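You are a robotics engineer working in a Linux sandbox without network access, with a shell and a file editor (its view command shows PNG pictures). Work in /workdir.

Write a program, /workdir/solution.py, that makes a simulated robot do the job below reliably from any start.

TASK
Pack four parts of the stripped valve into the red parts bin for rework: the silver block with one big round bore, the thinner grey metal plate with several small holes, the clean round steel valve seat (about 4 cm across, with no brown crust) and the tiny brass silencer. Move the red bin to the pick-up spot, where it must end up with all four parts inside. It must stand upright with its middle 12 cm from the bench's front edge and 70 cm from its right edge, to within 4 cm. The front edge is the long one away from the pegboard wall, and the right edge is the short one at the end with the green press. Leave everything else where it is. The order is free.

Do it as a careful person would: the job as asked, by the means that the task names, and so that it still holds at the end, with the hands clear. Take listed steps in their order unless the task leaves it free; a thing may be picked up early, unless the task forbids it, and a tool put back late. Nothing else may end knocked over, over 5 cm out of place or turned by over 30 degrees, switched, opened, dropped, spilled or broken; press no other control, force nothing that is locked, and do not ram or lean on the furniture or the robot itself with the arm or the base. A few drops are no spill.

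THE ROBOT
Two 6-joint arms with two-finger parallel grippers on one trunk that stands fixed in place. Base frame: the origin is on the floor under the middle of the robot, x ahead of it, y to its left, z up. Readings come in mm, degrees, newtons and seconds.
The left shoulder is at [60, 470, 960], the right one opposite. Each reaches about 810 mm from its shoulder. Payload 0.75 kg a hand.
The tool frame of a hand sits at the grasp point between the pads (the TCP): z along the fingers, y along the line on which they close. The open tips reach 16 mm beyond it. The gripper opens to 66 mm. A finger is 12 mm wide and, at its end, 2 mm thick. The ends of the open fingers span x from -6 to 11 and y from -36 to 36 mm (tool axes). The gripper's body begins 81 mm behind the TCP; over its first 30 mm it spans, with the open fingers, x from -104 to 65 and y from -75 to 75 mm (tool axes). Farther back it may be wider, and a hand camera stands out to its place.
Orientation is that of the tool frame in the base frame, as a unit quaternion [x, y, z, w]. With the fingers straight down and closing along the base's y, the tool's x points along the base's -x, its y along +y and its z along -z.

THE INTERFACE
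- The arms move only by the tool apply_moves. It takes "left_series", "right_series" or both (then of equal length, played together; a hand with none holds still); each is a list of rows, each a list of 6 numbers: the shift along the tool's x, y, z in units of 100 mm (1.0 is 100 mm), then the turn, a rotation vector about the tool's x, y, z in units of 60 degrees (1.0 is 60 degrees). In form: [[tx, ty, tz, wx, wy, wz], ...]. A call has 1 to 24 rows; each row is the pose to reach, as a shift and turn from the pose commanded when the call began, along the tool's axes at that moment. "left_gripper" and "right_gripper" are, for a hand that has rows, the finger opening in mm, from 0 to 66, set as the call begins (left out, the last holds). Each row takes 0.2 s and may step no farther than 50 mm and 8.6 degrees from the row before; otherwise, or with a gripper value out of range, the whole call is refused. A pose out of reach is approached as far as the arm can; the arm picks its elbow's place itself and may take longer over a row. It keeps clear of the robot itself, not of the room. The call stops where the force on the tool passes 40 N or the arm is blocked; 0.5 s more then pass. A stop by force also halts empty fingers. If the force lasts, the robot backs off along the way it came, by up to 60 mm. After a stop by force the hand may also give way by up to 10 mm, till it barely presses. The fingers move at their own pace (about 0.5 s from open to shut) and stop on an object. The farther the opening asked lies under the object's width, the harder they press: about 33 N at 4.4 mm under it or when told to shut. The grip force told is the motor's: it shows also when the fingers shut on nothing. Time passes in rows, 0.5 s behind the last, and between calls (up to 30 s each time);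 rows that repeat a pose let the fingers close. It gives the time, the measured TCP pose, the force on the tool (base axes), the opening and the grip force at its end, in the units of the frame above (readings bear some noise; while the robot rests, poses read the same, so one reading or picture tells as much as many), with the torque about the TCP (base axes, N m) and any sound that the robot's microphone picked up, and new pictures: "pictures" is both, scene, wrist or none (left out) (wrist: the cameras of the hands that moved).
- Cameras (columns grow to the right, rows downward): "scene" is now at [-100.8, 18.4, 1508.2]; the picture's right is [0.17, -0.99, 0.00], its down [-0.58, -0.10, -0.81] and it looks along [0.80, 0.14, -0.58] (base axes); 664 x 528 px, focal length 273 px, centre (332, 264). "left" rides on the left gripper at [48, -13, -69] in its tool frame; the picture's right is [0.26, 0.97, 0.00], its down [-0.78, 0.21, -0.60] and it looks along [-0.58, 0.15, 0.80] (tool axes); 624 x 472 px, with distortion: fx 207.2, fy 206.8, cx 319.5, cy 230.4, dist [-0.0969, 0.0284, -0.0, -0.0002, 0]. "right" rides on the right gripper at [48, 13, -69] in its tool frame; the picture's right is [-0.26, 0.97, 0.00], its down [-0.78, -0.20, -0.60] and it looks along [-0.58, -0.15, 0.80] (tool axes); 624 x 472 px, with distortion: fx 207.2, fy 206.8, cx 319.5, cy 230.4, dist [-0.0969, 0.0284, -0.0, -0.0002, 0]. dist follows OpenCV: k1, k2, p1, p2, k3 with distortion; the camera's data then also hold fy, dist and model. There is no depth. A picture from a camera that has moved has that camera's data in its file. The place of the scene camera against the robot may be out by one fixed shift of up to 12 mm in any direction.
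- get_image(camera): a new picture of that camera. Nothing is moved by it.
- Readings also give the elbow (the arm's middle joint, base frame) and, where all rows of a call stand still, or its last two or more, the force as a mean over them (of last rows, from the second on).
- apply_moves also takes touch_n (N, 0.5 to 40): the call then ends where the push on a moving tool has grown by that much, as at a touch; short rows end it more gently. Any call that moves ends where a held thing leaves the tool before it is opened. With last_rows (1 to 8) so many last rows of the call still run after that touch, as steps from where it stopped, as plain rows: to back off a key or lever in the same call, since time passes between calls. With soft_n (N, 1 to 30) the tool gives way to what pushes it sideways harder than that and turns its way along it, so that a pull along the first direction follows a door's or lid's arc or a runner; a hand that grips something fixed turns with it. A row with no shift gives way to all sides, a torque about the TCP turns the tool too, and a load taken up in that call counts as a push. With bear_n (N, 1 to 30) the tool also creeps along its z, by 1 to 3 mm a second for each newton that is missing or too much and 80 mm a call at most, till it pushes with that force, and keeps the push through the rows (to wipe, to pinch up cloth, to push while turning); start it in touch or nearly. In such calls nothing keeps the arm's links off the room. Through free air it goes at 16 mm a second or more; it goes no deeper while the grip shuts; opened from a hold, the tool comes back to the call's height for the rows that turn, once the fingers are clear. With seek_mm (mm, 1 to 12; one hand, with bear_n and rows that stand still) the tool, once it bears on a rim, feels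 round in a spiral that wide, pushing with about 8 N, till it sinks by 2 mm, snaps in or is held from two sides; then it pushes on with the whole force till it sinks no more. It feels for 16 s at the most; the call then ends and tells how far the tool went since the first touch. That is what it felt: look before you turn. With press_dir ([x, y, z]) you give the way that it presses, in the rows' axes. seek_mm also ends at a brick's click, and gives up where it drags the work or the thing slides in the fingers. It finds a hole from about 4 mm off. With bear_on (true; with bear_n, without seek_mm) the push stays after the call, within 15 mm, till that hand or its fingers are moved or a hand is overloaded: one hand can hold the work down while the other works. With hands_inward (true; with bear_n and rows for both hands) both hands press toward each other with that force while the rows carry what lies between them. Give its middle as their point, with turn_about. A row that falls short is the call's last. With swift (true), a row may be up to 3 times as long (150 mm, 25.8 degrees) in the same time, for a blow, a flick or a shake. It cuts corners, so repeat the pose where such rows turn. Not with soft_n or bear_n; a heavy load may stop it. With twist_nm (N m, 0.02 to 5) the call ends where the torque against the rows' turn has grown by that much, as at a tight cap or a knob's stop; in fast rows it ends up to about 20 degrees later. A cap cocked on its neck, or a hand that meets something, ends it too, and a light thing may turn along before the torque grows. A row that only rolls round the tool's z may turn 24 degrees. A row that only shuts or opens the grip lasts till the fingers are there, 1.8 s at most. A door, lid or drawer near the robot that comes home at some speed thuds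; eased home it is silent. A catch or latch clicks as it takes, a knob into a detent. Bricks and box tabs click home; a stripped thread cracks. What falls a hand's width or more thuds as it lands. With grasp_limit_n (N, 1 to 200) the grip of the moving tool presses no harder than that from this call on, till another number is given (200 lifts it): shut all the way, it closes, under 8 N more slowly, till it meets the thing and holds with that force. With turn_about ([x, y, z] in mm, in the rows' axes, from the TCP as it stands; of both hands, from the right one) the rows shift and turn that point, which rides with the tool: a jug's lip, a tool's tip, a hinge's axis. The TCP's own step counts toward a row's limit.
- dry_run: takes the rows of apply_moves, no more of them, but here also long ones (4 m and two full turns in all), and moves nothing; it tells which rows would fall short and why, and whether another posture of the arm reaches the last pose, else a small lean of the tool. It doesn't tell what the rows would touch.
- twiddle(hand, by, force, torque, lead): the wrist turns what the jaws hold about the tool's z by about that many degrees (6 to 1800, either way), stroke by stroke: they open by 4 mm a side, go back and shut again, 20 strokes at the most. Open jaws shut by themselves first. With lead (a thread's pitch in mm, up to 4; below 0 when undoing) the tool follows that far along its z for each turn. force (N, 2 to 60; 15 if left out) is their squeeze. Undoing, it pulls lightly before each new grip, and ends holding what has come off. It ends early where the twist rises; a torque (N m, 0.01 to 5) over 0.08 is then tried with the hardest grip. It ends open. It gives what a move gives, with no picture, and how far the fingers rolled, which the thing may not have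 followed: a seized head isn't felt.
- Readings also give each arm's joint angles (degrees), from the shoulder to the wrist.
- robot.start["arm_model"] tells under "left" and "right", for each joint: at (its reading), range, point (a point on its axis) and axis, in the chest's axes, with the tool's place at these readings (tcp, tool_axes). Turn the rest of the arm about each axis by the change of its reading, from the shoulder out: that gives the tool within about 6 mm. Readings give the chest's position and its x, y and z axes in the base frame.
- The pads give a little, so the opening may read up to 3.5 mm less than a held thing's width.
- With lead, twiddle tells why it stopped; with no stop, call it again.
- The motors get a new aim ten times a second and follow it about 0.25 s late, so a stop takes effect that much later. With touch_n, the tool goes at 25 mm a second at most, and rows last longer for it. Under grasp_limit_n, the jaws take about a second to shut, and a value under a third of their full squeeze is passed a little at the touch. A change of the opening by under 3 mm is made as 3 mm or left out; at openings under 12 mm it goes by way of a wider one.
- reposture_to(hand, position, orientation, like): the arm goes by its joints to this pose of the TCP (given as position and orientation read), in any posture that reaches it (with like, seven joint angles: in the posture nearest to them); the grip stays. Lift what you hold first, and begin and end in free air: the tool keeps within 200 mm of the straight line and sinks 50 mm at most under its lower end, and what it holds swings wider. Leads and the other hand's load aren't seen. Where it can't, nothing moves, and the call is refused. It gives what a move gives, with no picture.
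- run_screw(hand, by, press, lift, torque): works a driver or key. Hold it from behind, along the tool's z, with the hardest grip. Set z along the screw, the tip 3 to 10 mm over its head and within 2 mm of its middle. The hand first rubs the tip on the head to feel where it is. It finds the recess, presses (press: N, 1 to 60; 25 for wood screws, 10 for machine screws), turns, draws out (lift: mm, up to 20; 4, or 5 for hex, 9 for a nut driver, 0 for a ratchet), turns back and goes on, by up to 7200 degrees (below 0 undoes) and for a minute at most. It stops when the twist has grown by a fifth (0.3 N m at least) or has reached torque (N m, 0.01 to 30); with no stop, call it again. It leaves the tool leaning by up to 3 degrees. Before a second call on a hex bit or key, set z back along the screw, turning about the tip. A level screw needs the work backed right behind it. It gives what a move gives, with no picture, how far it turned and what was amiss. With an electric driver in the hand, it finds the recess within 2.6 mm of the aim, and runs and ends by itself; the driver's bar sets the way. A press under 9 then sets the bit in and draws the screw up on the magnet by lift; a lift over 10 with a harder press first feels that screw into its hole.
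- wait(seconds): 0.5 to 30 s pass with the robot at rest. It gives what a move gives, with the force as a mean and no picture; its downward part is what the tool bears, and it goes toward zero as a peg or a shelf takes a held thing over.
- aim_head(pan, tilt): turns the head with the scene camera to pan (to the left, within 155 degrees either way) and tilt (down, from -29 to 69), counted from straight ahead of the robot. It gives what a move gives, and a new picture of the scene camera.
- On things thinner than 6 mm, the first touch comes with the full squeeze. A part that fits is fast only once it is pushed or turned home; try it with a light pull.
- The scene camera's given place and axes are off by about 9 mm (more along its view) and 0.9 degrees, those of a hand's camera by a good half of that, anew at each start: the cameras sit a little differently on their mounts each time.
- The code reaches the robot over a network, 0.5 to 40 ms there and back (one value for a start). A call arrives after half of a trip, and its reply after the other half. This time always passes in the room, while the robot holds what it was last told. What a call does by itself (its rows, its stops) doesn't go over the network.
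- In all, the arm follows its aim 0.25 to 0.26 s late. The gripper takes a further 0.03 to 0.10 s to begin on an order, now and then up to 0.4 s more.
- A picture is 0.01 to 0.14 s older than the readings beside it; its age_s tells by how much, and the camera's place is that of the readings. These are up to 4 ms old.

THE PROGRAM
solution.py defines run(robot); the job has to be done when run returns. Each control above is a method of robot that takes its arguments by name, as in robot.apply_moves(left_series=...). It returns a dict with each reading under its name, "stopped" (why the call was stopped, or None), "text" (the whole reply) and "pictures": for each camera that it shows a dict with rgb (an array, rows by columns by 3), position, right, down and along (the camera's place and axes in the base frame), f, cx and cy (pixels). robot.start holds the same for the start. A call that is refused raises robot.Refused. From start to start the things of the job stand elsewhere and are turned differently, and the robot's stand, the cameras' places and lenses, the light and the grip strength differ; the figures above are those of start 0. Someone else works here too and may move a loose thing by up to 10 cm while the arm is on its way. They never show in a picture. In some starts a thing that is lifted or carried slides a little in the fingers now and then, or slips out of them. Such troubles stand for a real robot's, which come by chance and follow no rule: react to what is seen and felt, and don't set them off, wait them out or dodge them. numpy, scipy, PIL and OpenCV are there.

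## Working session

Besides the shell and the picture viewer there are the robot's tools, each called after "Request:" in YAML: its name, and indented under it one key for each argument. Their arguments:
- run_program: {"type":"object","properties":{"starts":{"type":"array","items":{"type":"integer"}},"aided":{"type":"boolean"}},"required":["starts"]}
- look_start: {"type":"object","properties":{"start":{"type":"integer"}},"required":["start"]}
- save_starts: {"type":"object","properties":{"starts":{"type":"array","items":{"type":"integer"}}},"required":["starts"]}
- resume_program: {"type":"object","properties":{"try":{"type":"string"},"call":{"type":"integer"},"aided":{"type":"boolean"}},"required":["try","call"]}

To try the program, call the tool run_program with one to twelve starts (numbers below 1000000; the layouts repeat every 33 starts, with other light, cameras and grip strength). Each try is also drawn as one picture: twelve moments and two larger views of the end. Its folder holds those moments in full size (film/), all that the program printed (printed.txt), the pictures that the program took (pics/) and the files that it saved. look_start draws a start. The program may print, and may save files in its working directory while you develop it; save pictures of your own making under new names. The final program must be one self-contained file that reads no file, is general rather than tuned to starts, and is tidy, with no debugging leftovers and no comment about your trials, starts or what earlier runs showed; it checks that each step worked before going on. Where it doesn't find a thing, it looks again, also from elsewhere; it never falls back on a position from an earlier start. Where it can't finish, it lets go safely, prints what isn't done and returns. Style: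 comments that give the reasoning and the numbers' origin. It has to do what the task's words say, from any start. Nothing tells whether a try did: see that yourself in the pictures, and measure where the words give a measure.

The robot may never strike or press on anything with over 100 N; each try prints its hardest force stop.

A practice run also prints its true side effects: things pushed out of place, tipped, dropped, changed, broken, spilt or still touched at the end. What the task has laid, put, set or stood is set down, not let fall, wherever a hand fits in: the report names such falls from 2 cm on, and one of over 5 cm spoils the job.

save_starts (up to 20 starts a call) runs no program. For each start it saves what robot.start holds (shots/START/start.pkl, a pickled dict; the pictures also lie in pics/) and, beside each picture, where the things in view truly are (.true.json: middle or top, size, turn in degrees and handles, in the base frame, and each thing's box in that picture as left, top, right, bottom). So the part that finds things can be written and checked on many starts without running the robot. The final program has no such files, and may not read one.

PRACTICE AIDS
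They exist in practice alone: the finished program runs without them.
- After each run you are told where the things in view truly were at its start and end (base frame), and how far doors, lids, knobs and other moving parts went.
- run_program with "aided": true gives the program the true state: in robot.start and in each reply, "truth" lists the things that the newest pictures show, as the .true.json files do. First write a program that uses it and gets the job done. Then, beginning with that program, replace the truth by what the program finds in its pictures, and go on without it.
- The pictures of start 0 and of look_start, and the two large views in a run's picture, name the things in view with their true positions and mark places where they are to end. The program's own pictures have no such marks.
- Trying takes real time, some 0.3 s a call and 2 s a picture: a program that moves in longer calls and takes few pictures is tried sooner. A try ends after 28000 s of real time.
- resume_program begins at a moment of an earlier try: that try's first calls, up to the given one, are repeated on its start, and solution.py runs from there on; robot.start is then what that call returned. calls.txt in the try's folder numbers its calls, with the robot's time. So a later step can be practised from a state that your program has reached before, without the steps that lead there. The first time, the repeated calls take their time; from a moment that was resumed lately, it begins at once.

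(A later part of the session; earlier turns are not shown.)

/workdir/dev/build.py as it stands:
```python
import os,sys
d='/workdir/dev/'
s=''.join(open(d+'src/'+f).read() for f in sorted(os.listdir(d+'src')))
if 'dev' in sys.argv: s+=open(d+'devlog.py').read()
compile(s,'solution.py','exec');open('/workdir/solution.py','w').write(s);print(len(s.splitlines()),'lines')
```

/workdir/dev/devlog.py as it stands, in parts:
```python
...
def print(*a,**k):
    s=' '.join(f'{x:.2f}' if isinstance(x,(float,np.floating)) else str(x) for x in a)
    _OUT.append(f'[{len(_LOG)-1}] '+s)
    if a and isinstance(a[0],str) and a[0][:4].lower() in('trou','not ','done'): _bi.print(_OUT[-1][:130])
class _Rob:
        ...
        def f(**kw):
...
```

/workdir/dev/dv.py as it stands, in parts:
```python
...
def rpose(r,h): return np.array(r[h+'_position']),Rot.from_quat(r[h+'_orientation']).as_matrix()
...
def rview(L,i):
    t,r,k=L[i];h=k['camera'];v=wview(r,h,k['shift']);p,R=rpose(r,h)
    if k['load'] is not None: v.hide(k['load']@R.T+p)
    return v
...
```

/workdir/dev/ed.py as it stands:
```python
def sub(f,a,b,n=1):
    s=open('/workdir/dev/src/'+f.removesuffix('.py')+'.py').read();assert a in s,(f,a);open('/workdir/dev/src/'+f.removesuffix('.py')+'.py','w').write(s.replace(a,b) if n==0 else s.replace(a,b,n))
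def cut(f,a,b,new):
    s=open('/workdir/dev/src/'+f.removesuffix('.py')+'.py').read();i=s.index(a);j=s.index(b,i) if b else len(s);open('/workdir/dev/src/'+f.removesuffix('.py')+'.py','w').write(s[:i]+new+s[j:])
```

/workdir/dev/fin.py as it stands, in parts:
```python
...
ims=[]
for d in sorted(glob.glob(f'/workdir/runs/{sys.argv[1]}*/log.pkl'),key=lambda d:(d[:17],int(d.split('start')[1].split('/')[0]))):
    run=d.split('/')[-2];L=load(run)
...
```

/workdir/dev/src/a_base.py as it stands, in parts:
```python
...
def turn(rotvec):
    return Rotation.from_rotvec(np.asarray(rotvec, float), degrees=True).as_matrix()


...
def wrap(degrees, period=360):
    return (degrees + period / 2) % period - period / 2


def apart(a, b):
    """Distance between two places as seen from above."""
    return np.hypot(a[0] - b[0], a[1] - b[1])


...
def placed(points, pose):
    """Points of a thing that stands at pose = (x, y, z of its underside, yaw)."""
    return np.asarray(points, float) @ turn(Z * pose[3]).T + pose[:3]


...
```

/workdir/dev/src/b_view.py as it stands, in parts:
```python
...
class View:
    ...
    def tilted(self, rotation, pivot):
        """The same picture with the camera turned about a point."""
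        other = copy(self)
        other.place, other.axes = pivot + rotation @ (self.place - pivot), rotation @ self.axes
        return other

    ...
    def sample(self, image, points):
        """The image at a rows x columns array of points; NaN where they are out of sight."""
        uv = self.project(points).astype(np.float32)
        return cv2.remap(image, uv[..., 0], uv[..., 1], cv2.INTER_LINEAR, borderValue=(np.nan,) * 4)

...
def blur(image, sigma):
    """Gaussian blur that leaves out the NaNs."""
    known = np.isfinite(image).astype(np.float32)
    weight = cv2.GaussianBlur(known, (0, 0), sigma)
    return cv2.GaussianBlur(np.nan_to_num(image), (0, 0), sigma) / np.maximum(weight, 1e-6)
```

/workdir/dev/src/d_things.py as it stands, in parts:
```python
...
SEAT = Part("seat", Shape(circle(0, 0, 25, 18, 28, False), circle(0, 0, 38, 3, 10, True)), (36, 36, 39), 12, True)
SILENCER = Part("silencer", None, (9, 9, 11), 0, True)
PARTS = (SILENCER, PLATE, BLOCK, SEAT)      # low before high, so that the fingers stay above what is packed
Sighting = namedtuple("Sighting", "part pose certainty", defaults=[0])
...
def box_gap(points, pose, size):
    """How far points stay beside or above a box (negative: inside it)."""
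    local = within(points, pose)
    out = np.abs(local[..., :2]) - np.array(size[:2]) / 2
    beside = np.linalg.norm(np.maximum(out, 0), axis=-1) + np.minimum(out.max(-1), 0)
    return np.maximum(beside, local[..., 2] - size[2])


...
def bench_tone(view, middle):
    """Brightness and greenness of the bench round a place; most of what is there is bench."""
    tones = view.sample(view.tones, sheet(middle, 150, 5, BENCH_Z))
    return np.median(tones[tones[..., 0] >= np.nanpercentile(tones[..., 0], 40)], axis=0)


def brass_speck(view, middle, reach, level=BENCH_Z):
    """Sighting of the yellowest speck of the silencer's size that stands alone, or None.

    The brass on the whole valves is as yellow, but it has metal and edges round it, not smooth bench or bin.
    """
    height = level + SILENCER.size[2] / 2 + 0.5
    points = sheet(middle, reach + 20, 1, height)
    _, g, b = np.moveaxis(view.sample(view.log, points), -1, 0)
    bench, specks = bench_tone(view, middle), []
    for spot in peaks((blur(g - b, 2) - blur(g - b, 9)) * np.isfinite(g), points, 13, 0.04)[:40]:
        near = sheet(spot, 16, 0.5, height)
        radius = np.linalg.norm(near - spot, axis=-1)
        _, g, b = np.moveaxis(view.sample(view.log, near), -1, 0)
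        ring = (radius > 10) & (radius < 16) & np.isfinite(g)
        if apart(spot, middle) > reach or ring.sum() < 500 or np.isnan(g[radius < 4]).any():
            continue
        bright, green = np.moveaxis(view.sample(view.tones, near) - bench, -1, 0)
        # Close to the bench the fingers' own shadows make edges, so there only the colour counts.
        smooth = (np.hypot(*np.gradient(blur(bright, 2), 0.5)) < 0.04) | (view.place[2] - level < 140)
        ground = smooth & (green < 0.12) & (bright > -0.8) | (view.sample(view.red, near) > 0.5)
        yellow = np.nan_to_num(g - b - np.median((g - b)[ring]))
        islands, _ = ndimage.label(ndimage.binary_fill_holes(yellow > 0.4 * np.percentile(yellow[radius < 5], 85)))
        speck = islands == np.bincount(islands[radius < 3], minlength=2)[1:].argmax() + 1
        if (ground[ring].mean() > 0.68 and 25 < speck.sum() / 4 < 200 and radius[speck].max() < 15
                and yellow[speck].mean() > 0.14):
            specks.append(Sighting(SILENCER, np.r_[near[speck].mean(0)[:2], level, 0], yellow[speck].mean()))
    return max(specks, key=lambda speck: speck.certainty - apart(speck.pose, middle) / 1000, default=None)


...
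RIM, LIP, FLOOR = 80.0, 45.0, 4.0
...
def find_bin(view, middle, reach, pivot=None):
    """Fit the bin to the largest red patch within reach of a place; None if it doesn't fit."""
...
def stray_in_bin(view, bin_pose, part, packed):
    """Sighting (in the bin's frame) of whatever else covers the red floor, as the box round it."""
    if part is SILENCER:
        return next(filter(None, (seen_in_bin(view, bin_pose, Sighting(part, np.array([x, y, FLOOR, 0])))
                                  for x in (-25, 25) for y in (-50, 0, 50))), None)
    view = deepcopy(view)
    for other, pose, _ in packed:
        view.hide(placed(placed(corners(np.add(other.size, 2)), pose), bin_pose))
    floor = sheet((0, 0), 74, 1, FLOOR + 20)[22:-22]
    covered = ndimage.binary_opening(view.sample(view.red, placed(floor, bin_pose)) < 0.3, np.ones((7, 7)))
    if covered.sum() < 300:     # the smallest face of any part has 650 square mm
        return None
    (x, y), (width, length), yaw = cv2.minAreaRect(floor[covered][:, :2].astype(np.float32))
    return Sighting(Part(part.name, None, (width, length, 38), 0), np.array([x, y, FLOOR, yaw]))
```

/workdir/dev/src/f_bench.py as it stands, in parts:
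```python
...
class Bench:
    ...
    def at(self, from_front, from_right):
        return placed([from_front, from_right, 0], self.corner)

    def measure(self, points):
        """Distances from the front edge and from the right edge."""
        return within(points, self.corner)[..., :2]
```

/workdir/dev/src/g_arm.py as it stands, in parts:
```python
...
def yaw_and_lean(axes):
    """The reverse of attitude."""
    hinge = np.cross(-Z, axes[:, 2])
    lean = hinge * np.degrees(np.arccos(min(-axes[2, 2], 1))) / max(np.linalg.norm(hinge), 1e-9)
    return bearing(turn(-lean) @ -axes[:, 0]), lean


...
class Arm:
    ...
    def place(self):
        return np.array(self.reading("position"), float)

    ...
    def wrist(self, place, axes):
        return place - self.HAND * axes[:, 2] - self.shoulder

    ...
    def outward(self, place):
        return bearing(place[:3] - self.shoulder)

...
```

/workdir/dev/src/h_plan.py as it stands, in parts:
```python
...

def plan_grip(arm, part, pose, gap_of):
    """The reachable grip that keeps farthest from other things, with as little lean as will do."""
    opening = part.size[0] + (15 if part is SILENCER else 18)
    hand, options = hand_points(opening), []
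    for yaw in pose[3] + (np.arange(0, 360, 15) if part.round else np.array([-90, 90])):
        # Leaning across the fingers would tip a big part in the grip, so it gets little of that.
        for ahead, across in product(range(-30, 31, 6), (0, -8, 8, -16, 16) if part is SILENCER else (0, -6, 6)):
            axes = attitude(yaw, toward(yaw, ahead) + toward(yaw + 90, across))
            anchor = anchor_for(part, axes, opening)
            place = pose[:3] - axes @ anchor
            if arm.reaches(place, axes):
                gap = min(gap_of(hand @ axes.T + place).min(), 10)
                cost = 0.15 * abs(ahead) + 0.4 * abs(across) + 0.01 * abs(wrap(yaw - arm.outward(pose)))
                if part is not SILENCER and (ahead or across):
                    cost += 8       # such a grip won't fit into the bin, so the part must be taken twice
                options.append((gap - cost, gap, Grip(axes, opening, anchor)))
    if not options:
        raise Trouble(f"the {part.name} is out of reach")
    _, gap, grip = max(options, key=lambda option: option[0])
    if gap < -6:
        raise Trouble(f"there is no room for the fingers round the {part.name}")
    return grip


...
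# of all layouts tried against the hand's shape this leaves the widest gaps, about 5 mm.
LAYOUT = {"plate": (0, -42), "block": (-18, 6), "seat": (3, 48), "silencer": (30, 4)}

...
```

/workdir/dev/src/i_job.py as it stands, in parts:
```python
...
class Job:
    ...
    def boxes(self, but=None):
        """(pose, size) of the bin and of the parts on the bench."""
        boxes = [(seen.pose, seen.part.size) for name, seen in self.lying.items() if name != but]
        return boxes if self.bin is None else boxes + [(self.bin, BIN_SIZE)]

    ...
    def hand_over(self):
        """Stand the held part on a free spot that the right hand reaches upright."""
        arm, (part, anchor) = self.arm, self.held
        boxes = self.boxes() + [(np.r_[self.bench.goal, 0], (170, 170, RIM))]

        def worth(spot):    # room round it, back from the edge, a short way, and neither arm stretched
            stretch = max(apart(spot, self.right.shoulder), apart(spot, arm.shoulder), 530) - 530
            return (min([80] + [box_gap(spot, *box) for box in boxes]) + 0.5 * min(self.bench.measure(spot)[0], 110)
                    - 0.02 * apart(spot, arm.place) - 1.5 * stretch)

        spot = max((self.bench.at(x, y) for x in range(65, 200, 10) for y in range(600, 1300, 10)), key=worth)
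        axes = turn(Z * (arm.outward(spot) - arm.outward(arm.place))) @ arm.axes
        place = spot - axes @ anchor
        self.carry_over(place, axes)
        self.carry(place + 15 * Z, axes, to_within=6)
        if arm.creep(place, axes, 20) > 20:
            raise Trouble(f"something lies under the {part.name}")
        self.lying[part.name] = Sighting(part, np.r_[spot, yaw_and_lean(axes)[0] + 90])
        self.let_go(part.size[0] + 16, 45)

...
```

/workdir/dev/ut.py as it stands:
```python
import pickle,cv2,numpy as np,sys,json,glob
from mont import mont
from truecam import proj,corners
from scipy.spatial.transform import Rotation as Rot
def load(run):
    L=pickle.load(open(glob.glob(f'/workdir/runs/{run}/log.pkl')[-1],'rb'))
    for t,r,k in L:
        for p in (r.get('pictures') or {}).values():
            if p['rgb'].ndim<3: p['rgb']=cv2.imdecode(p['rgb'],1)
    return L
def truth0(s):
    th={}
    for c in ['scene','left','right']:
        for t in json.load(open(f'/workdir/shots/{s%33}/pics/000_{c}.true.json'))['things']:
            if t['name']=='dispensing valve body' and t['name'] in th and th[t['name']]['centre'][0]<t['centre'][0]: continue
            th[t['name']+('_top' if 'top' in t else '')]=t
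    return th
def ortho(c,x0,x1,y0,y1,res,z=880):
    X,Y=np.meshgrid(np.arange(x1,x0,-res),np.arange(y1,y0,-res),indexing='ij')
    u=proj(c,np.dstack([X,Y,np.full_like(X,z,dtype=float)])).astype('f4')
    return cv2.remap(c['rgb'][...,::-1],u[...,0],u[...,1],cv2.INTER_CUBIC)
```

View /workdir/v/a.png

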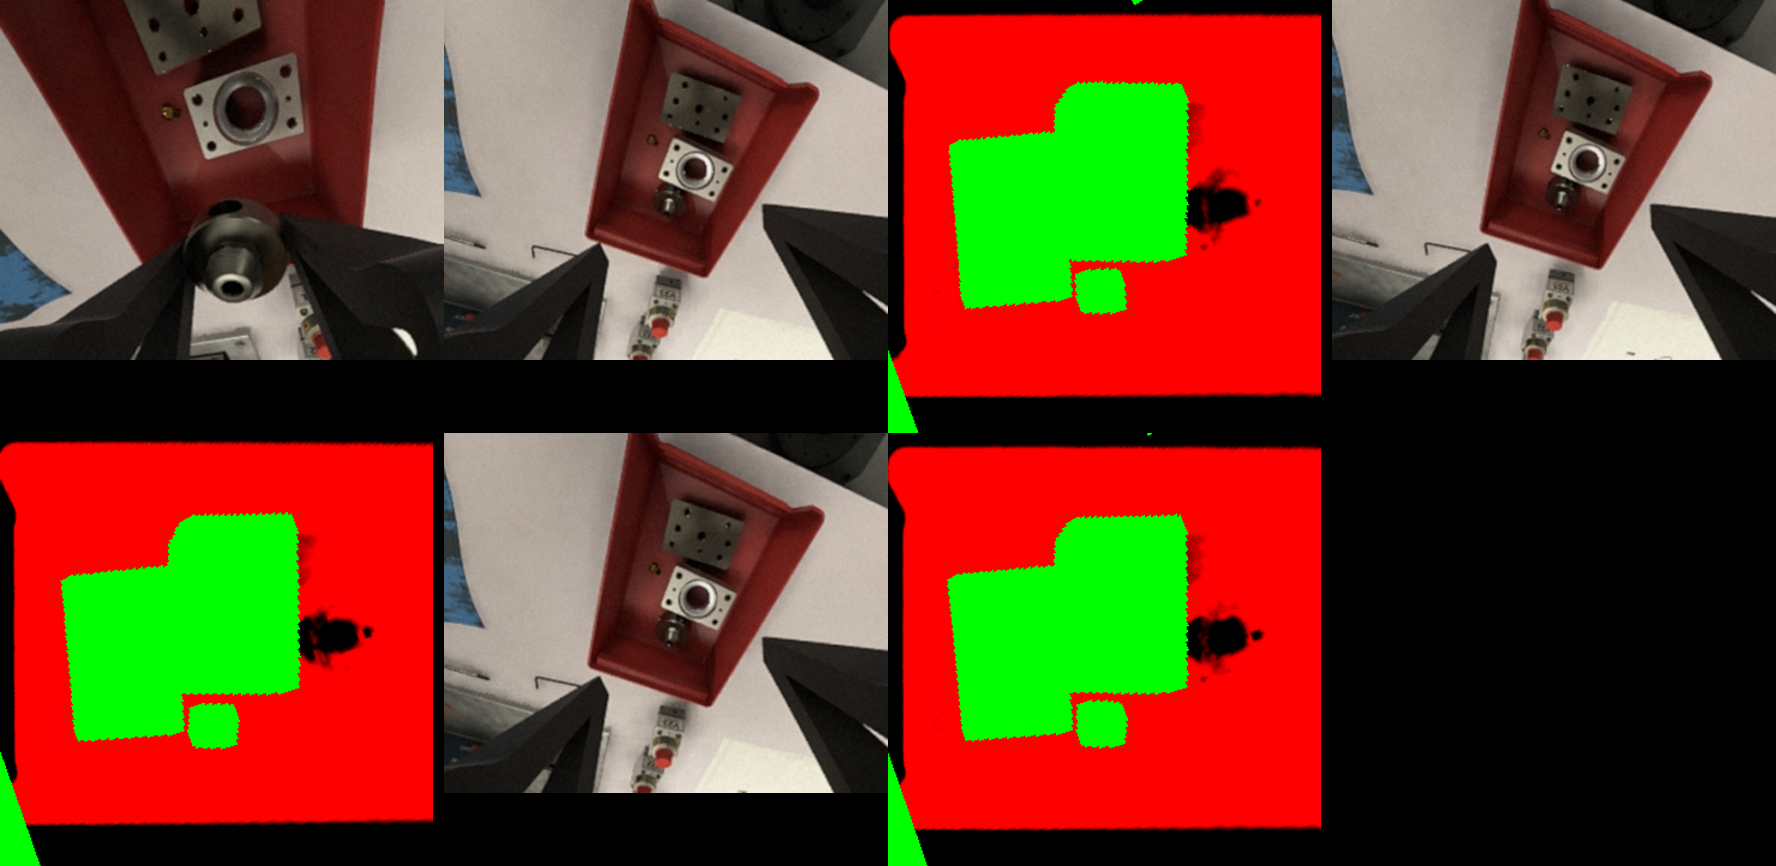

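```bash
cd /workdir/dev; cat > e.py <<'E'
from ed import *
cut('d_things','        # Close to the bench the fingers','        ground = smooth','''        smooth = close | (np.hypot(*np.gradient(blur(bright, 2), 0.5)) < 0.04)
''')
sub('d_things','''    bench, specks = bench_tone(view, middle), []
''','''    bench, specks = bench_tone(view, middle), []
    # From close by the fingers' shadows make edges, and a glint on the rim may leave only the middle yellow.
    close = view.place[2] - level < 170
''')
sub('d_things','and 25 < speck.sum() / 4 < 200','and (12 if close else 25) < speck.sum() / 4 < 200')
sub('d_things','''    covered = ndimage.binary_opening(view.sample(view.red, placed(floor, bin_pose)) < 0.3, np.ones((7, 7)))
    if covered.sum() < 300:     # the smallest face of any part has 650 square mm''','''    covered = ndimage.binary_opening(view.sample(view.red, placed(floor, bin_pose)) < 0.85, np.ones((7, 7)))
    if covered.sum() < 200:     # the smallest face of any part has 650 square mm, but steel mirrors the red''')
sub('h_plan','''def plan_grip(arm, part, pose, gap_of):
    """The reachable grip that keeps farthest from other things, with as little lean as will do."""''','''def plan_grip(arm, part, pose, gap_of):
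    """The reachable grip that keeps farthest from other things.

    The right hand is best upright, to fit into the bin. The left one only hands parts over,
    and a lean of 12 degrees lets it reach 40 mm farther toward the right one.
    """
    best_lean = 12 if arm.side == "left" else 0''')
sub('h_plan','''cost = 0.15 * abs(ahead) +''','''cost = 0.15 * abs(ahead - best_lean) +''')
sub('h_plan','''if part is not SILENCER and (ahead or across):''','''if arm.side == "right" and part is not SILENCER and (ahead or across):''')
cut('i_job','''        boxes = self.boxes() + [(np.r_[self.bench.goal, 0], (170, 170, RIM))]''','''        place = spot - axes @ anchor''','''        boxes = self.boxes() + [(np.r_[self.bench.goal, 0], (150, 150, RIM))]

        def worth(option):
            """Room for the hand (it widens with height), neither arm stretched, and well back from the edge."""
            spot, axes = option
            cramp = max(max(45 + size[2] / 3 - box_gap(spot, pose, size), 0) for pose, size in boxes)
            stretch = (max(apart(spot, self.right.shoulder) - 515, 0)
                       + max(np.linalg.norm(arm.wrist(spot - axes @ anchor, axes)) - 545, 0))
            twist = abs(wrap(yaw_and_lean(axes)[0] - arm.outward(spot)))
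            return 0.5 * min(self.bench.measure(spot)[0], 110) - 4 * cramp - stretch - 0.05 * twist

        spots = [self.bench.at(x, y) for x in range(65, 200, 10) for y in range(600, 1300, 10)]
        spot, axes = max(((spot, turn(Z * (arm.outward(spot) + twist - yaw_and_lean(arm.axes)[0])) @ arm.axes)
                          for spot in spots for twist in (-150, 0, 150)), key=worth)
''')
sub('h_plan','"seat": (3, 48)','"seat": (3, 49)')
E
python e.py; cat > t_stray.py <<'E'
from dv import *
import re
for d in sorted(glob.glob(f'/workdir/runs/{sys.argv[1]}*/log.pkl')):
    run=d.split('/')[-2];L=load(run);out=[]
    for l in open(d.replace('log.pkl','out.txt')):
        if ' packed ' in l:
            i=int(l[1:l.index(']')]);P=eval(l[l.index('{'):],{'array':np.array});parts={p.name:p for p in PARTS}
            v=rview(L,i);p,R=rpose(L[i][1],'right');f=find_bin(v,L[i][2]['bin'],120,p);v=v.tilted(f.tilt,p)
            S=[Sighting(parts[n],q) for n,q in P.items()]
            a=stray_in_bin(v,f.pose,SEAT,S);b=stray_in_bin(v,f.pose,S[-1].part,S[:-1])
            out.append('%s/%s'%(a and np.round(a.part.size[:2]),b and np.round(b.part.size[:2])))
    print(run,*out)
E
python t_stray.py 01[56]
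```

```text
015_start0 None/[9 9] None/[38. 61.] None/[41. 65.] None/[33. 35.]
015_start2
015_start4 None/[9 9] None/[38. 60.] None/[42. 64.] None/[31. 35.]
015_start5 None/[9 9] None/[41. 63.] None/[43. 62.] None/[31. 36.]
016_start10 None/[9 9] None/[40. 62.] None/[65. 40.] None/[33. 36.]
016_start2 None/[9 9] None/[40. 82.] None/[83. 67.] None/[130.  37.]
016_start3 None/[9 9] None/[38. 60.] None/[49. 64.] [23. 22.]/[74. 64.]
016_start6 None/[9 9] None/[48. 80.] None/[ 61. 122.] None/[30. 38.]
016_start7 None/[9 9] None/[38. 59.] None/[43. 63.] None/[30. 34.]
016_start8 None/[9 9] None/[62. 39.] None/[63. 43.] None/[37. 37.]
```

```bash
cd /workdir/dev; cat > e.py <<'E'
from ed import *
sub('d_things','''    covered = ndimage.binary_opening(view.sample(view.red, placed(floor, bin_pose)) < 0.85, np.ones((7, 7)))
''','''    islands, _ = ndimage.label(ndimage.binary_opening(view.sample(view.red, placed(floor, bin_pose)) < 0.8, np.ones((7, 7))))
    covered = islands == np.bincount(islands.ravel(), minlength=2)[1:].argmax() + 1
''')
E
python e.py; python t_stray.py 016; python build.py dev
```

```text
016_start10 None/[9 9] None/[39. 62.] None/[64. 40.] None/[32. 36.]
016_start2 None/[9 9] None/[40. 62.] None/[45. 65.] None/[31. 37.]
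016_start3 None/[9 9] None/[60. 38.] None/[47. 64.] [23. 20.]/[63. 74.]
016_start6 None/[9 9] None/[48. 63.] None/[65. 43.] None/[29. 36.]
016_start7 None/[9 9] None/[59. 38.] None/[42. 63.] None/[30. 34.]
016_start8 None/[9 9] None/[62. 38.] None/[63. 42.] None/[37. 37.]
1365 lines
```

Request:
run_program:
  starts: [11,12,13,14,15,16]
  aided: true

```text
start 11: the program ran to its end; ended at 498 s after 412 calls; force stops 0; side effects: none; picture: runs/017_start11/film.png
truly, at the start (base frame, mm): valve seat middle [418.0, 77.0, 899.0], turned -61.0 degrees; rework bin top [270.0, 1.0, 884.0], turned -79.0 degrees; brass silencer middle [392.0, -156.0, 886.0], turned -113.0 degrees; cylinder block middle [410.0, 280.0, 894.0], turned -134.0 degrees; manifold plate middle [295.0, 320.0, 888.0], turned -78.0 degrees; rework bin middle [270.0, 1.0, 920.0], turned -79.0 degrees; workbench top top [530.0, 150.0, 880.0], turned -90.0 degrees; blue rag middle [329.0, -543.0, 881.0], its own corners [[191.0, -426.0, 881.0], [207.0, -664.0, 881.0], [450.0, -652.0, 881.0], [435.0, -414.0, 882.0]], 100% lying open; cross screwdriver middle [505.0, -520.0, 895.0], turned 86.0 degrees; hex key middle [495.0, -320.0, 881.0], turned -85.0 degrees; test record slip middle [275.0, -716.0, 881.0], its own corners [[225.0, -682.0, 880.0], [225.0, -750.0, 880.0], [325.0, -750.0, 880.0], [325.0, -682.0, 880.0]], 100% lying open; gland nut middle [553.0, 264.0, 891.0], turned to 0.0 degrees (shut 0.0, open 360.0); bronze bush middle [495.0, -680.0, 912.0], slid to 0.0 (shut 0.0, open 10.0); coil connector middle [559.0, 287.0, 891.0], turned -88.0 degrees; stem guide block middle [495.0, -680.0, 895.0], turned -82.0 degrees; ink pad middle [385.0, -745.0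, 886.0], turned -88.0 degrees
truly, at the end (base frame, mm): valve seat middle [353.0, -190.0, 903.0], turned -123.0 degrees; rework bin top [309.0, -204.0, 884.0], turned -75.0 degrees; cylinder block middle [313.0, -185.0, 898.0], turned -164.0 degrees; manifold plate middle [271.0, -214.0, 892.0], turned -163.0 degrees; rework bin middle [309.0, -204.0, 920.0], turned -75.0 degrees; workbench top top [530.0, 150.0, 880.0], turned -90.0 degrees; test record slip middle [275.0, -716.0, 881.0], its own corners [[225.0, -682.0, 880.0], [225.0, -750.0, 880.0], [325.0, -750.0, 880.0], [325.0, -682.0, 880.0]], 100% lying open; test record slip middle [279.0, -788.0, 881.0], its own corners [[229.0, -754.0, 880.0], [229.0, -822.0, 880.0], [329.0, -822.0, 880.0], [329.0, -754.0, 880.0]], 100% lying open; test record slip middle [275.0, -860.0, 881.0], its own corners [[225.0, -826.0, 880.0], [225.0, -894.0, 881.0], [325.0, -894.0, 880.0], [325.0, -826.0, 880.0]], 100% lying open; blue rag middle [329.0, -543.0, 881.0], its own corners [[191.0, -426.0, 881.0], [207.0, -664.0, 881.0], [450.0, -652.0, 881.0], [435.0, -414.0, 882.0]], 100% lying open; ink pad middle [385.0, -745.0, 886.0], turned -88.0 degrees; rubber stamp middle [390.0, -845.0, 918.0], turned -90.0 degrees; solenoid coil middle [490.0, 625.0, 895.0], turned -80.0 degrees; stem guide block middle [495.0, -680.0, 895.0], turned -82.0 degrees; stem guide block middle [490.0, -765.0, 895.0], turned -96.0 degrees; coil tester switch middle [478.0, 525.0, 892.0], turned to -25.0 degrees (shut -25.0, open 25.0)
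truly, parts that move: gland nut turns from 0 (shut) to 360 (open) degrees: 0 at the start, 0 to 0 on the way, 0 at the end; bronze bush slides from 0 (shut) to 10 (open) mm: 0 at the start, 0 to 0 on the way, 0 at the end; vice jaw slides from 0 (shut) to 80 (open) mm: 0 at the start, 0 to 0 on the way, 0 at the end; parts scale tare button slides from 0 (shut) to 2 (open) mm: -0 at the start, -0 to -0 on the way, -0 at the end; clamp pad slides from 0 (shut) to 3 (open) mm: -0 at the start, -0 to -0 on the way, -0 at the end; coil tester switch turns from -25 (shut) to 25 (open) degrees: -25 at the start, -25 to -25 on the way, -25 at the end; measure button slides from 0 (shut) to 3 (open) mm: -0 at the start, -0 to -0 on the way, -0 at the end; vice screw bar turns from 0 (shut) to 200 (open) degrees: 0 at the start, 0 to 0 on the way, 0 at the end
[412] done ['silencer', 'plate', 'block', 'seat']

start 12: the program ran to its end; ended at 561 s after 460 calls; force stops 0; side effects: none; picture: runs/017_start12/film.png
truly, at the start (base frame, mm): valve seat middle [512.0, 277.0, 899.0], turned 79.0 degrees; rework bin top [439.0, -47.0, 884.0], turned -95.0 degrees; cylinder block middle [317.0, 274.0, 894.0], turned -57.0 degrees; manifold plate middle [381.0, 121.0, 888.0], turned -41.0 degrees; rework bin middle [439.0, -47.0, 920.0], turned -95.0 degrees; workbench top top [580.0, 100.0, 880.0], turned -90.0 degrees; vice jaw middle [260.0, 960.0, 950.0], slid to 0.0 (shut 0.0, open 80.0); dust cap middle [555.0, -205.0, 948.0], turned -86.0 degrees; vice screw bar middle [185.0, 960.0, 926.0], turned to 0.0 degrees (shut 0.0, open 200.0); parts scale tare button middle [529.0, 705.0, 899.0], slid to -0.0 (shut 0.0, open 2.0); dispensing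 valve body middle [554.0, -205.0, 916.0], turned -86.0 degrees; solenoid coil middle [540.0, 575.0, 895.0], turned -80.0 degrees; coil tester switch middle [528.0, 475.0, 892.0], turned to -25.0 degrees (shut -25.0, open 25.0); solenoid coil middle [595.0, 580.0, 895.0], turned -98.0 degrees; dust cap middle [650.0, -210.0, 948.0], turned -97.0 degrees
truly, at the end (base frame, mm): valve seat middle [401.0, -254.0, 903.0], turned -36.0 degrees; rework bin top [356.0, -247.0, 884.0], turned -97.0 degrees; cylinder block middle [363.0, -228.0, 898.0], turned -6.0 degrees; manifold plate middle [314.0, -243.0, 892.0], turned -4.0 degrees; rework bin middle [356.0, -247.0, 920.0], turned -97.0 degrees; workbench top top [580.0, 100.0, 880.0], turned -90.0 degrees; test record slip middle [325.0, -766.0, 881.0], its own corners [[275.0, -732.0, 880.0], [275.0, -800.0, 880.0], [375.0, -800.0, 880.0], [375.0, -732.0, 880.0]], 100% lying open; test record slip middle [329.0, -838.0, 881.0], its own corners [[279.0, -804.0, 880.0], [279.0, -872.0, 880.0], [379.0, -872.0, 880.0], [379.0, -804.0, 880.0]], 100% lying open; blue rag middle [379.0, -593.0, 881.0], its own corners [[241.0, -476.0, 881.0], [257.0, -714.0, 881.0], [500.0, -702.0, 881.0], [485.0, -465.0, 882.0]], 100% lying open; ink pad middle [435.0, -795.0, 886.0], turned -88.0 degrees; test record slip middle [325.0, -910.0, 881.0], its own corners [[275.0, -876.0, 880.0], [275.0, -944.0, 881.0], [375.0, -944.0, 880.0], [375.0, -876.0, 880.0]], 100% lying open; rubber stamp middle [440.0, -895.0, 918.0], turned -90.0 degrees; parts scale tare button middle [529.0, 705.0, 899.0], slid to -0.0 (shut 0.0, open 2.0); stem guide block middle [545.0, -730.0, 895.0], turned -82.0 degrees; solenoid coil middle [540.0,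 575.0, 895.0], turned -80.0 degrees; stem guide block middle [540.0, -815.0, 895.0], turned -96.0 degrees
truly, parts that move: vice jaw slides from 0 (shut) to 80 (open) mm: 0 at the start, 0 to 0 on the way, 0 at the end; vice screw bar turns from 0 (shut) to 200 (open) degrees: 0 at the start, 0 to 0 on the way, 0 at the end; parts scale tare button slides from 0 (shut) to 2 (open) mm: -0 at the start, -0 to -0 on the way, -0 at the end; coil tester switch turns from -25 (shut) to 25 (open) degrees: -25 at the start, -25 to -25 on the way, -25 at the end; gland nut turns from 0 (shut) to 360 (open) degrees: 0 at the start, 0 to 0 on the way, 0 at the end; measure button slides from 0 (shut) to 3 (open) mm: -0 at the start, -0 to -0 on the way, -0 at the end; gauge lifting lever turns from 0 (shut) to 48 (open) degrees: -0 at the start, -0 to -0 on the way, -0 at the end; bronze bush slides from 0 (shut) to 10 (open) mm: 0 at the start, 0 to 0 on the way, 0 at the end
[305] trouble: the block is no longer under the hand
[460] done ['silencer', 'plate', 'block', 'seat']

start 13: the program ran to its end; ended at 552 s after 453 calls; force stops 0; side effects: none; picture: runs/017_start13/film.png
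truly, at the start (base frame, mm): valve seat middle [536.0, 259.0, 899.0], turned -165.0 degrees; rework bin top [364.0, -40.0, 884.0], turned 158.0 degrees; cylinder block middle [478.0, 184.0, 894.0], turned -168.0 degrees; manifold plate middle [310.0, 265.0, 888.0], turned 16.0 degrees; rework bin middle [364.0, -40.0, 920.0], turned 158.0 degrees; workbench top top [580.0, 100.0, 880.0], turned -90.0 degrees; vice jaw middle [260.0, 960.0, 950.0], slid to 0.0 (shut 0.0, open 80.0); dust cap middle [555.0, -205.0, 948.0], turned -86.0 degrees; parts scale tare button middle [529.0, 705.0, 899.0], slid to -0.0 (shut 0.0, open 2.0); vice screw bar middle [185.0, 960.0, 926.0], turned to 0.0 degrees (shut 0.0, open 200.0); solenoid coil middle [540.0, 575.0, 895.0], turned -80.0 degrees; dispensing valve body middle [554.0, -205.0, 916.0], turned -86.0 degrees; coil tester switch middle [528.0, 475.0, 892.0], turned to -25.0 degrees (shut -25.0, open 25.0); solenoid coil middle [595.0, 580.0, 895.0], turned -98.0 degrees; dust cap middle [650.0, -210.0, 948.0], turned -97.0 degrees
truly, at the end (base frame, mm): valve seat middle [350.0, -271.0, 903.0], turned -6.0 degrees; cylinder block middle [383.0, -242.0, 898.0], turned 67.0 degrees; manifold plate middle [381.0, -192.0, 892.0], turned -108.0 degrees; rework bin middle [367.0, -234.0, 920.0], turned 161.0 degrees; workbench top top [580.0, 100.0, 880.0], turned -90.0 degrees; test record slip middle [325.0, -766.0, 881.0], its own corners [[275.0, -732.0, 880.0], [275.0, -800.0, 880.0], [375.0, -800.0, 880.0], [375.0, -732.0, 880.0]], 100% lying open; test record slip middle [329.0, -838.0, 881.0], its own corners [[279.0, -804.0, 880.0], [279.0, -872.0, 880.0], [379.0, -872.0, 880.0], [379.0, -804.0, 880.0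]], 100% lying open; blue rag middle [379.0, -593.0, 881.0], its own corners [[241.0, -476.0, 881.0], [257.0, -714.0, 881.0], [500.0, -702.0, 881.0], [485.0, -464.0, 882.0]], 100% lying open; test record slip middle [325.0, -910.0, 881.0], its own corners [[275.0, -876.0, 880.0], [275.0, -944.0, 881.0], [375.0, -944.0, 880.0], [375.0, -876.0, 880.0]], 100% lying open; ink pad middle [435.0, -795.0, 886.0], turned -88.0 degrees; rubber stamp middle [440.0, -895.0, 918.0], turned -90.0 degrees; solenoid coil middle [540.0, 575.0, 895.0], turned -80.0 degrees; stem guide block middle [545.0, -730.0, 895.0], turned -82.0 degrees; stem guide block middle [540.0, -815.0, 895.0], turned -96.0 degrees
truly, parts that move: vice jaw slides from 0 (shut) to 80 (open) mm: 0 at the start, 0 to 0 on the way, 0 at the end; parts scale tare button slides from 0 (shut) to 2 (open) mm: -0 at the start, -0 to -0 on the way, -0 at the end; vice screw bar turns from 0 (shut) to 200 (open) degrees: 0 at the start, 0 to 0 on the way, 0 at the end; coil tester switch turns from -25 (shut) to 25 (open) degrees: -25 at the start, -25 to -25 on the way, -25 at the end; bronze bush slides from 0 (shut) to 10 (open) mm: 0 at the start, 0 to 0 on the way, 0 at the end; gland nut turns from 0 (shut) to 360 (open) degrees: 0 at the start, 0 to 0 on the way, 0 at the end; measure button slides from 0 (shut) to 3 (open) mm: -0 at the start, -0 to -0 on the way, -0 at the end; clamp pad slides from 0 (shut) to 3 (open) mm: -0 at the start, -0 to -0 on the way, -0 at the end
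[453] done ['silencer', 'plate', 'block', 'seat']

start 14: the program ran to its end; ended at 639 s after 535 calls; force stops 0; side effects: none; picture: runs/017_start14/film.png
truly, at the start (base frame, mm): valve seat middle [420.0, 142.0, 899.0], turned 118.0 degrees; rework bin top [398.0, -51.0, 884.0], turned -35.0 degrees; brass silencer middle [382.0, -178.0, 886.0], turned -151.0 degrees; cylinder block middle [359.0, 233.0, 894.0], turned -161.0 degrees; manifold plate middle [461.0, 342.0, 888.0], turned 109.0 degrees; rework bin middle [398.0, -51.0, 920.0], turned -35.0 degrees; workbench top top [630.0, 100.0, 880.0], turned -90.0 degrees; dust cap middle [605.0, -205.0, 948.0], turned -86.0 degrees; dispensing valve body middle [604.0, -205.0, 916.0], turned -86.0 degrees
truly, at the end (base frame, mm): valve seat middle [450.0, -208.0, 903.0], turned 98.0 degrees; cylinder block middle [410.0, -233.0, 898.0], turned 57.0 degrees; manifold plate middle [399.0, -281.0, 892.0], turned -122.0 degrees; rework bin middle [421.0, -248.0, 920.0], turned -33.0 degrees; workbench top top [630.0, 100.0, 880.0], turned -90.0 degrees; test record slip middle [375.0, -766.0, 881.0], its own corners [[325.0, -732.0, 880.0], [325.0, -800.0, 880.0], [425.0, -800.0, 880.0], [425.0, -732.0, 880.0]], 100% lying open; test record slip middle [379.0, -838.0, 881.0], its own corners [[329.0, -804.0, 880.0], [329.0, -872.0, 880.0], [429.0, -872.0, 880.0], [429.0, -804.0, 880.0]], 100% lying open; blue rag middle [429.0, -593.0, 881.0], its own corners [[291.0, -476.0, 881.0], [307.0, -714.0, 881.0], [550.0, -702.0, 881.0], [535.0, -464.0, 882.0]], 100% lying open; test record slip middle [375.0, -910.0, 881.0], its own corners [[325.0, -876.0, 880.0], [325.0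, -944.0, 881.0], [425.0, -944.0, 880.0], [425.0, -876.0, 880.0]], 100% lying open; ink pad middle [485.0, -795.0, 886.0], turned -88.0 degrees; rubber stamp middle [490.0, -895.0, 918.0], turned -90.0 degrees
truly, parts that move: vice screw bar turns from 0 (shut) to 200 (open) degrees: 0 at the start, 0 to 0 on the way, 0 at the end; vice jaw slides from 0 (shut) to 80 (open) mm: 0 at the start, 0 to 0 on the way, 0 at the end; parts scale tare button slides from 0 (shut) to 2 (open) mm: -0 at the start, -0 to -0 on the way, -0 at the end; coil tester switch turns from -25 (shut) to 25 (open) degrees: -25 at the start, -25 to -25 on the way, -25 at the end; gland nut turns from 0 (shut) to 360 (open) degrees: 0 at the start, 0 to 0 on the way, 0 at the end; measure button slides from 0 (shut) to 3 (open) mm: -0 at the start, -0 to -0 on the way, -0 at the end; clamp pad slides from 0 (shut) to 3 (open) mm: -0 at the start, -0 to -0 on the way, -0 at the end; clamp bar turns from -3 (shut) to 90 (open) degrees: 82 at the start, 82 to 82 on the way, 82 at the end
[29] trouble: the bin is no longer under the hand
[300] trouble: stopped in row 7 (left hand): the held thing left the tool; the commanded pose is now the measured one
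[322] trouble: the block is no longer under the hand
[535] done ['silencer', 'plate', 'block', 'seat']

start 15: the program ran to its end; ended at 580 s after 472 calls; force stops 0; side effects: none; picture: runs/017_start15/film.png
truly, at the start (base frame, mm): valve seat middle [492.0, 132.0, 899.0], turned -60.0 degrees; rework bin top [336.0, -55.0, 884.0], turned -101.0 degrees; cylinder block middle [413.0, 86.0, 894.0], turned 123.0 degrees; manifold plate middle [435.0, 240.0, 888.0], turned -86.0 degrees; rework bin middle [336.0, -55.0, 920.0], turned -101.0 degrees; workbench top top [580.0, 50.0, 880.0], turned -90.0 degrees; dust cap middle [555.0, -255.0, 948.0], turned -86.0 degrees; dispensing valve body middle [554.0, -255.0, 916.0], turned -86.0 degrees; gland nut middle [603.0, 164.0, 891.0], turned to 0.0 degrees (shut 0.0, open 360.0); coil connector middle [609.0, 187.0, 891.0], turned -88.0 degrees
truly, at the end (base frame, mm): valve seat middle [407.0, -303.0, 903.0], turned -162.0 degrees; rework bin top [365.0, -290.0, 884.0], turned -101.0 degrees; cylinder block middle [376.0, -274.0, 898.0], turned -17.0 degrees; manifold plate middle [329.0, -283.0, 892.0], turned 169.0 degrees; rework bin middle [365.0, -290.0, 920.0], turned -101.0 degrees; workbench top top [580.0, 50.0, 880.0], turned -90.0 degrees; test record slip middle [325.0, -816.0, 881.0], its own corners [[275.0, -782.0, 880.0], [275.0, -850.0, 880.0], [375.0, -850.0, 880.0], [375.0, -782.0, 880.0]], 100% lying open; blue rag middle [379.0, -643.0, 881.0], its own corners [[241.0, -526.0, 881.0], [257.0, -764.0, 881.0], [500.0, -752.0, 881.0], [485.0, -514.0, 882.0]], 100% lying open; test record slip middle [329.0, -888.0, 881.0], its own corners [[279.0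, -854.0, 880.0], [279.0, -922.0, 880.0], [379.0, -922.0, 880.0], [379.0, -854.0, 880.0]], 100% lying open; ink pad middle [435.0, -845.0, 886.0], turned -88.0 degrees; test record slip middle [325.0, -960.0, 881.0], its own corners [[275.0, -926.0, 880.0], [275.0, -994.0, 881.0], [375.0, -994.0, 880.0], [375.0, -926.0, 880.0]], 100% lying open; parts scale tare button middle [529.0, 655.0, 899.0], slid to -0.0 (shut 0.0, open 2.0); rubber stamp middle [440.0, -945.0, 918.0], turned -90.0 degrees; stem guide block middle [545.0, -780.0, 895.0], turned -82.0 degrees; cross screwdriver middle [555.0, -620.0, 895.0], turned 86.0 degrees; solenoid coil middle [540.0, 525.0, 895.0], turned -80.0 degrees
truly, parts that move: gland nut turns from 0 (shut) to 360 (open) degrees: 0 at the start, 0 to 0 on the way, 0 at the end; vice jaw slides from 0 (shut) to 80 (open) mm: 0 at the start, 0 to 0 on the way, 0 at the end; bronze bush slides from 0 (shut) to 10 (open) mm: 0 at the start, 0 to 0 on the way, 0 at the end; parts scale tare button slides from 0 (shut) to 2 (open) mm: -0 at the start, -0 to -0 on the way, -0 at the end; coil tester switch turns from -25 (shut) to 25 (open) degrees: -25 at the start, -25 to -25 on the way, -25 at the end; measure button slides from 0 (shut) to 3 (open) mm: -0 at the start, -0 to -0 on the way, -0 at the end; clamp pad slides from 0 (shut) to 3 (open) mm: -0 at the start, -0 to -0 on the way, -0 at the end; clamp bar turns from -3 (shut) to 90 (open) degrees: 82 at the start, 82 to 82 on the way, 82 at the end
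[75] trouble: the silencer is no longer under the hand
[472] done ['silencer', 'plate', 'block', 'seat']

start 16: the program ran to its end; ended at 509 s after 406 calls; force stops 0; side effects: none; picture: runs/017_start16/film.png
truly, at the start (base frame, mm): valve seat middle [504.0, 254.0, 899.0], turned 78.0 degrees; rework bin top [319.0, -13.0, 884.0], turned 3.0 degrees; brass silencer middle [325.0, -153.0, 886.0], turned -72.0 degrees; cylinder block middle [434.0, 204.0, 894.0], turned -100.0 degrees; manifold plate middle [449.0, 330.0, 888.0], turned -151.0 degrees; rework bin middle [319.0, -13.0, 920.0], turned 3.0 degrees; workbench top top [580.0, 100.0, 880.0], turned -90.0 degrees; blue rag middle [379.0, -593.0, 881.0], its own corners [[241.0, -476.0, 881.0], [257.0, -714.0, 881.0], [500.0, -702.0, 881.0], [485.0, -464.0, 882.0]], 100% lying open; hex key middle [545.0, -370.0, 881.0], turned -85.0 degrees; cross screwdriver middle [555.0, -570.0, 895.0], turned 86.0 degrees; gland nut middle [603.0, 214.0, 891.0], turned to 0.0 degrees (shut 0.0, open 360.0); coil connector middle [609.0, 237.0, 891.0], turned -88.0 degrees; test record slip middle [325.0, -766.0, 881.0], its own corners [[275.0, -732.0, 880.0], [275.0, -800.0, 880.0], [375.0, -800.0, 880.0], [375.0, -732.0, 880.0]], 100% lying open; grease brush middle [600.0, 335.0, 883.0], turned 2.0 degrees; dust cap middle [555.0, -205.0, 948.0], turned -86.0 degrees; solenoid valve middle [665.0, 233.0, 891.0], turned -88.0 degrees
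truly, at the end (base frame, mm): valve seat middle [358.0, -207.0, 906.0], turned 75.0 degrees; rework bin top [357.0, -254.0, 884.0], turned 0.0 degrees; cylinder block middle [336.0, -245.0, 898.0], turned 89.0 degrees; manifold plate middle [357.0, -295.0, 892.0], turned 93.0 degrees; rework bin middle [357.0, -254.0, 920.0], turned 0.0 degrees; workbench top top [580.0, 100.0, 880.0], turned -90.0 degrees; test record slip middle [325.0, -766.0, 881.0], its own corners [[275.0, -732.0, 880.0], [275.0, -800.0, 880.0], [375.0, -800.0, 880.0], [375.0, -732.0, 880.0]], 100% lying open; test record slip middle [329.0, -838.0, 881.0], its own corners [[279.0, -804.0, 880.0], [279.0, -872.0, 880.0], [379.0, -872.0, 880.0], [379.0, -804.0, 880.0]], 100% lying open; blue rag middle [379.0, -593.0, 881.0], its own corners [[241.0, -476.0, 881.0], [257.0, -714.0, 881.0], [500.0, -702.0, 881.0], [485.0, -464.0, 882.0]], 100% lying open; test record slip middle [325.0, -910.0, 881.0], its own corners [[275.0, -876.0, 880.0], [275.0, -944.0, 881.0], [375.0, -944.0, 880.0], [375.0, -876.0, 880.0]], 100% lying open; ink pad middle [435.0, -795.0, 886.0], turned -88.0 degrees; rubber stamp middle [440.0, -895.0, 918.0], turned -90.0 degrees; solenoid coil middle [540.0, 575.0, 895.0], turned -80.0 degrees; stem guide block middle [545.0, -730.0, 895.0], turned -82.0 degrees; bronze bush middle [540.0, -815.0, 912.0], slid to 0.0 (shut 0.0, open 10.0); stem guide block middle [540.0, -815.0, 895.0], turned -96.0 degrees
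truly, parts that move: gland nut turns from 0 (shut) to 360 (open) degrees: 0 at the start, 0 to 0 on the way, 0 at the end; vice jaw slides from 0 (shut) to 80 (open) mm: 0 at the start, 0 to 0 on the way, 0 at the end; vice screw bar turns from 0 (shut) to 200 (open) degrees: 0 at the start, 0 to 0 on the way, 0 at the end; bronze bush slides from 0 (shut) to 10 (open) mm: 0 at the start, 0 to 0 on the way, 0 at the end; coil tester switch turns from -25 (shut) to 25 (open) degrees: -25 at the start, -25 to -25 on the way, -25 at the end; measure button slides from 0 (shut) to 3 (open) mm: -0 at the start, -0 to -0 on the way, -0 at the end; gauge lifting lever turns from 0 (shut) to 48 (open) degrees: -0 at the start, -0 to -0 on the way, -0 at the end; parts scale tare button slides from 0 (shut) to 2 (open) mm: -0 at the start, -0 to -0 on the way, -0 at the end
[406] done ['silencer', 'plate', 'block', 'seat']
```

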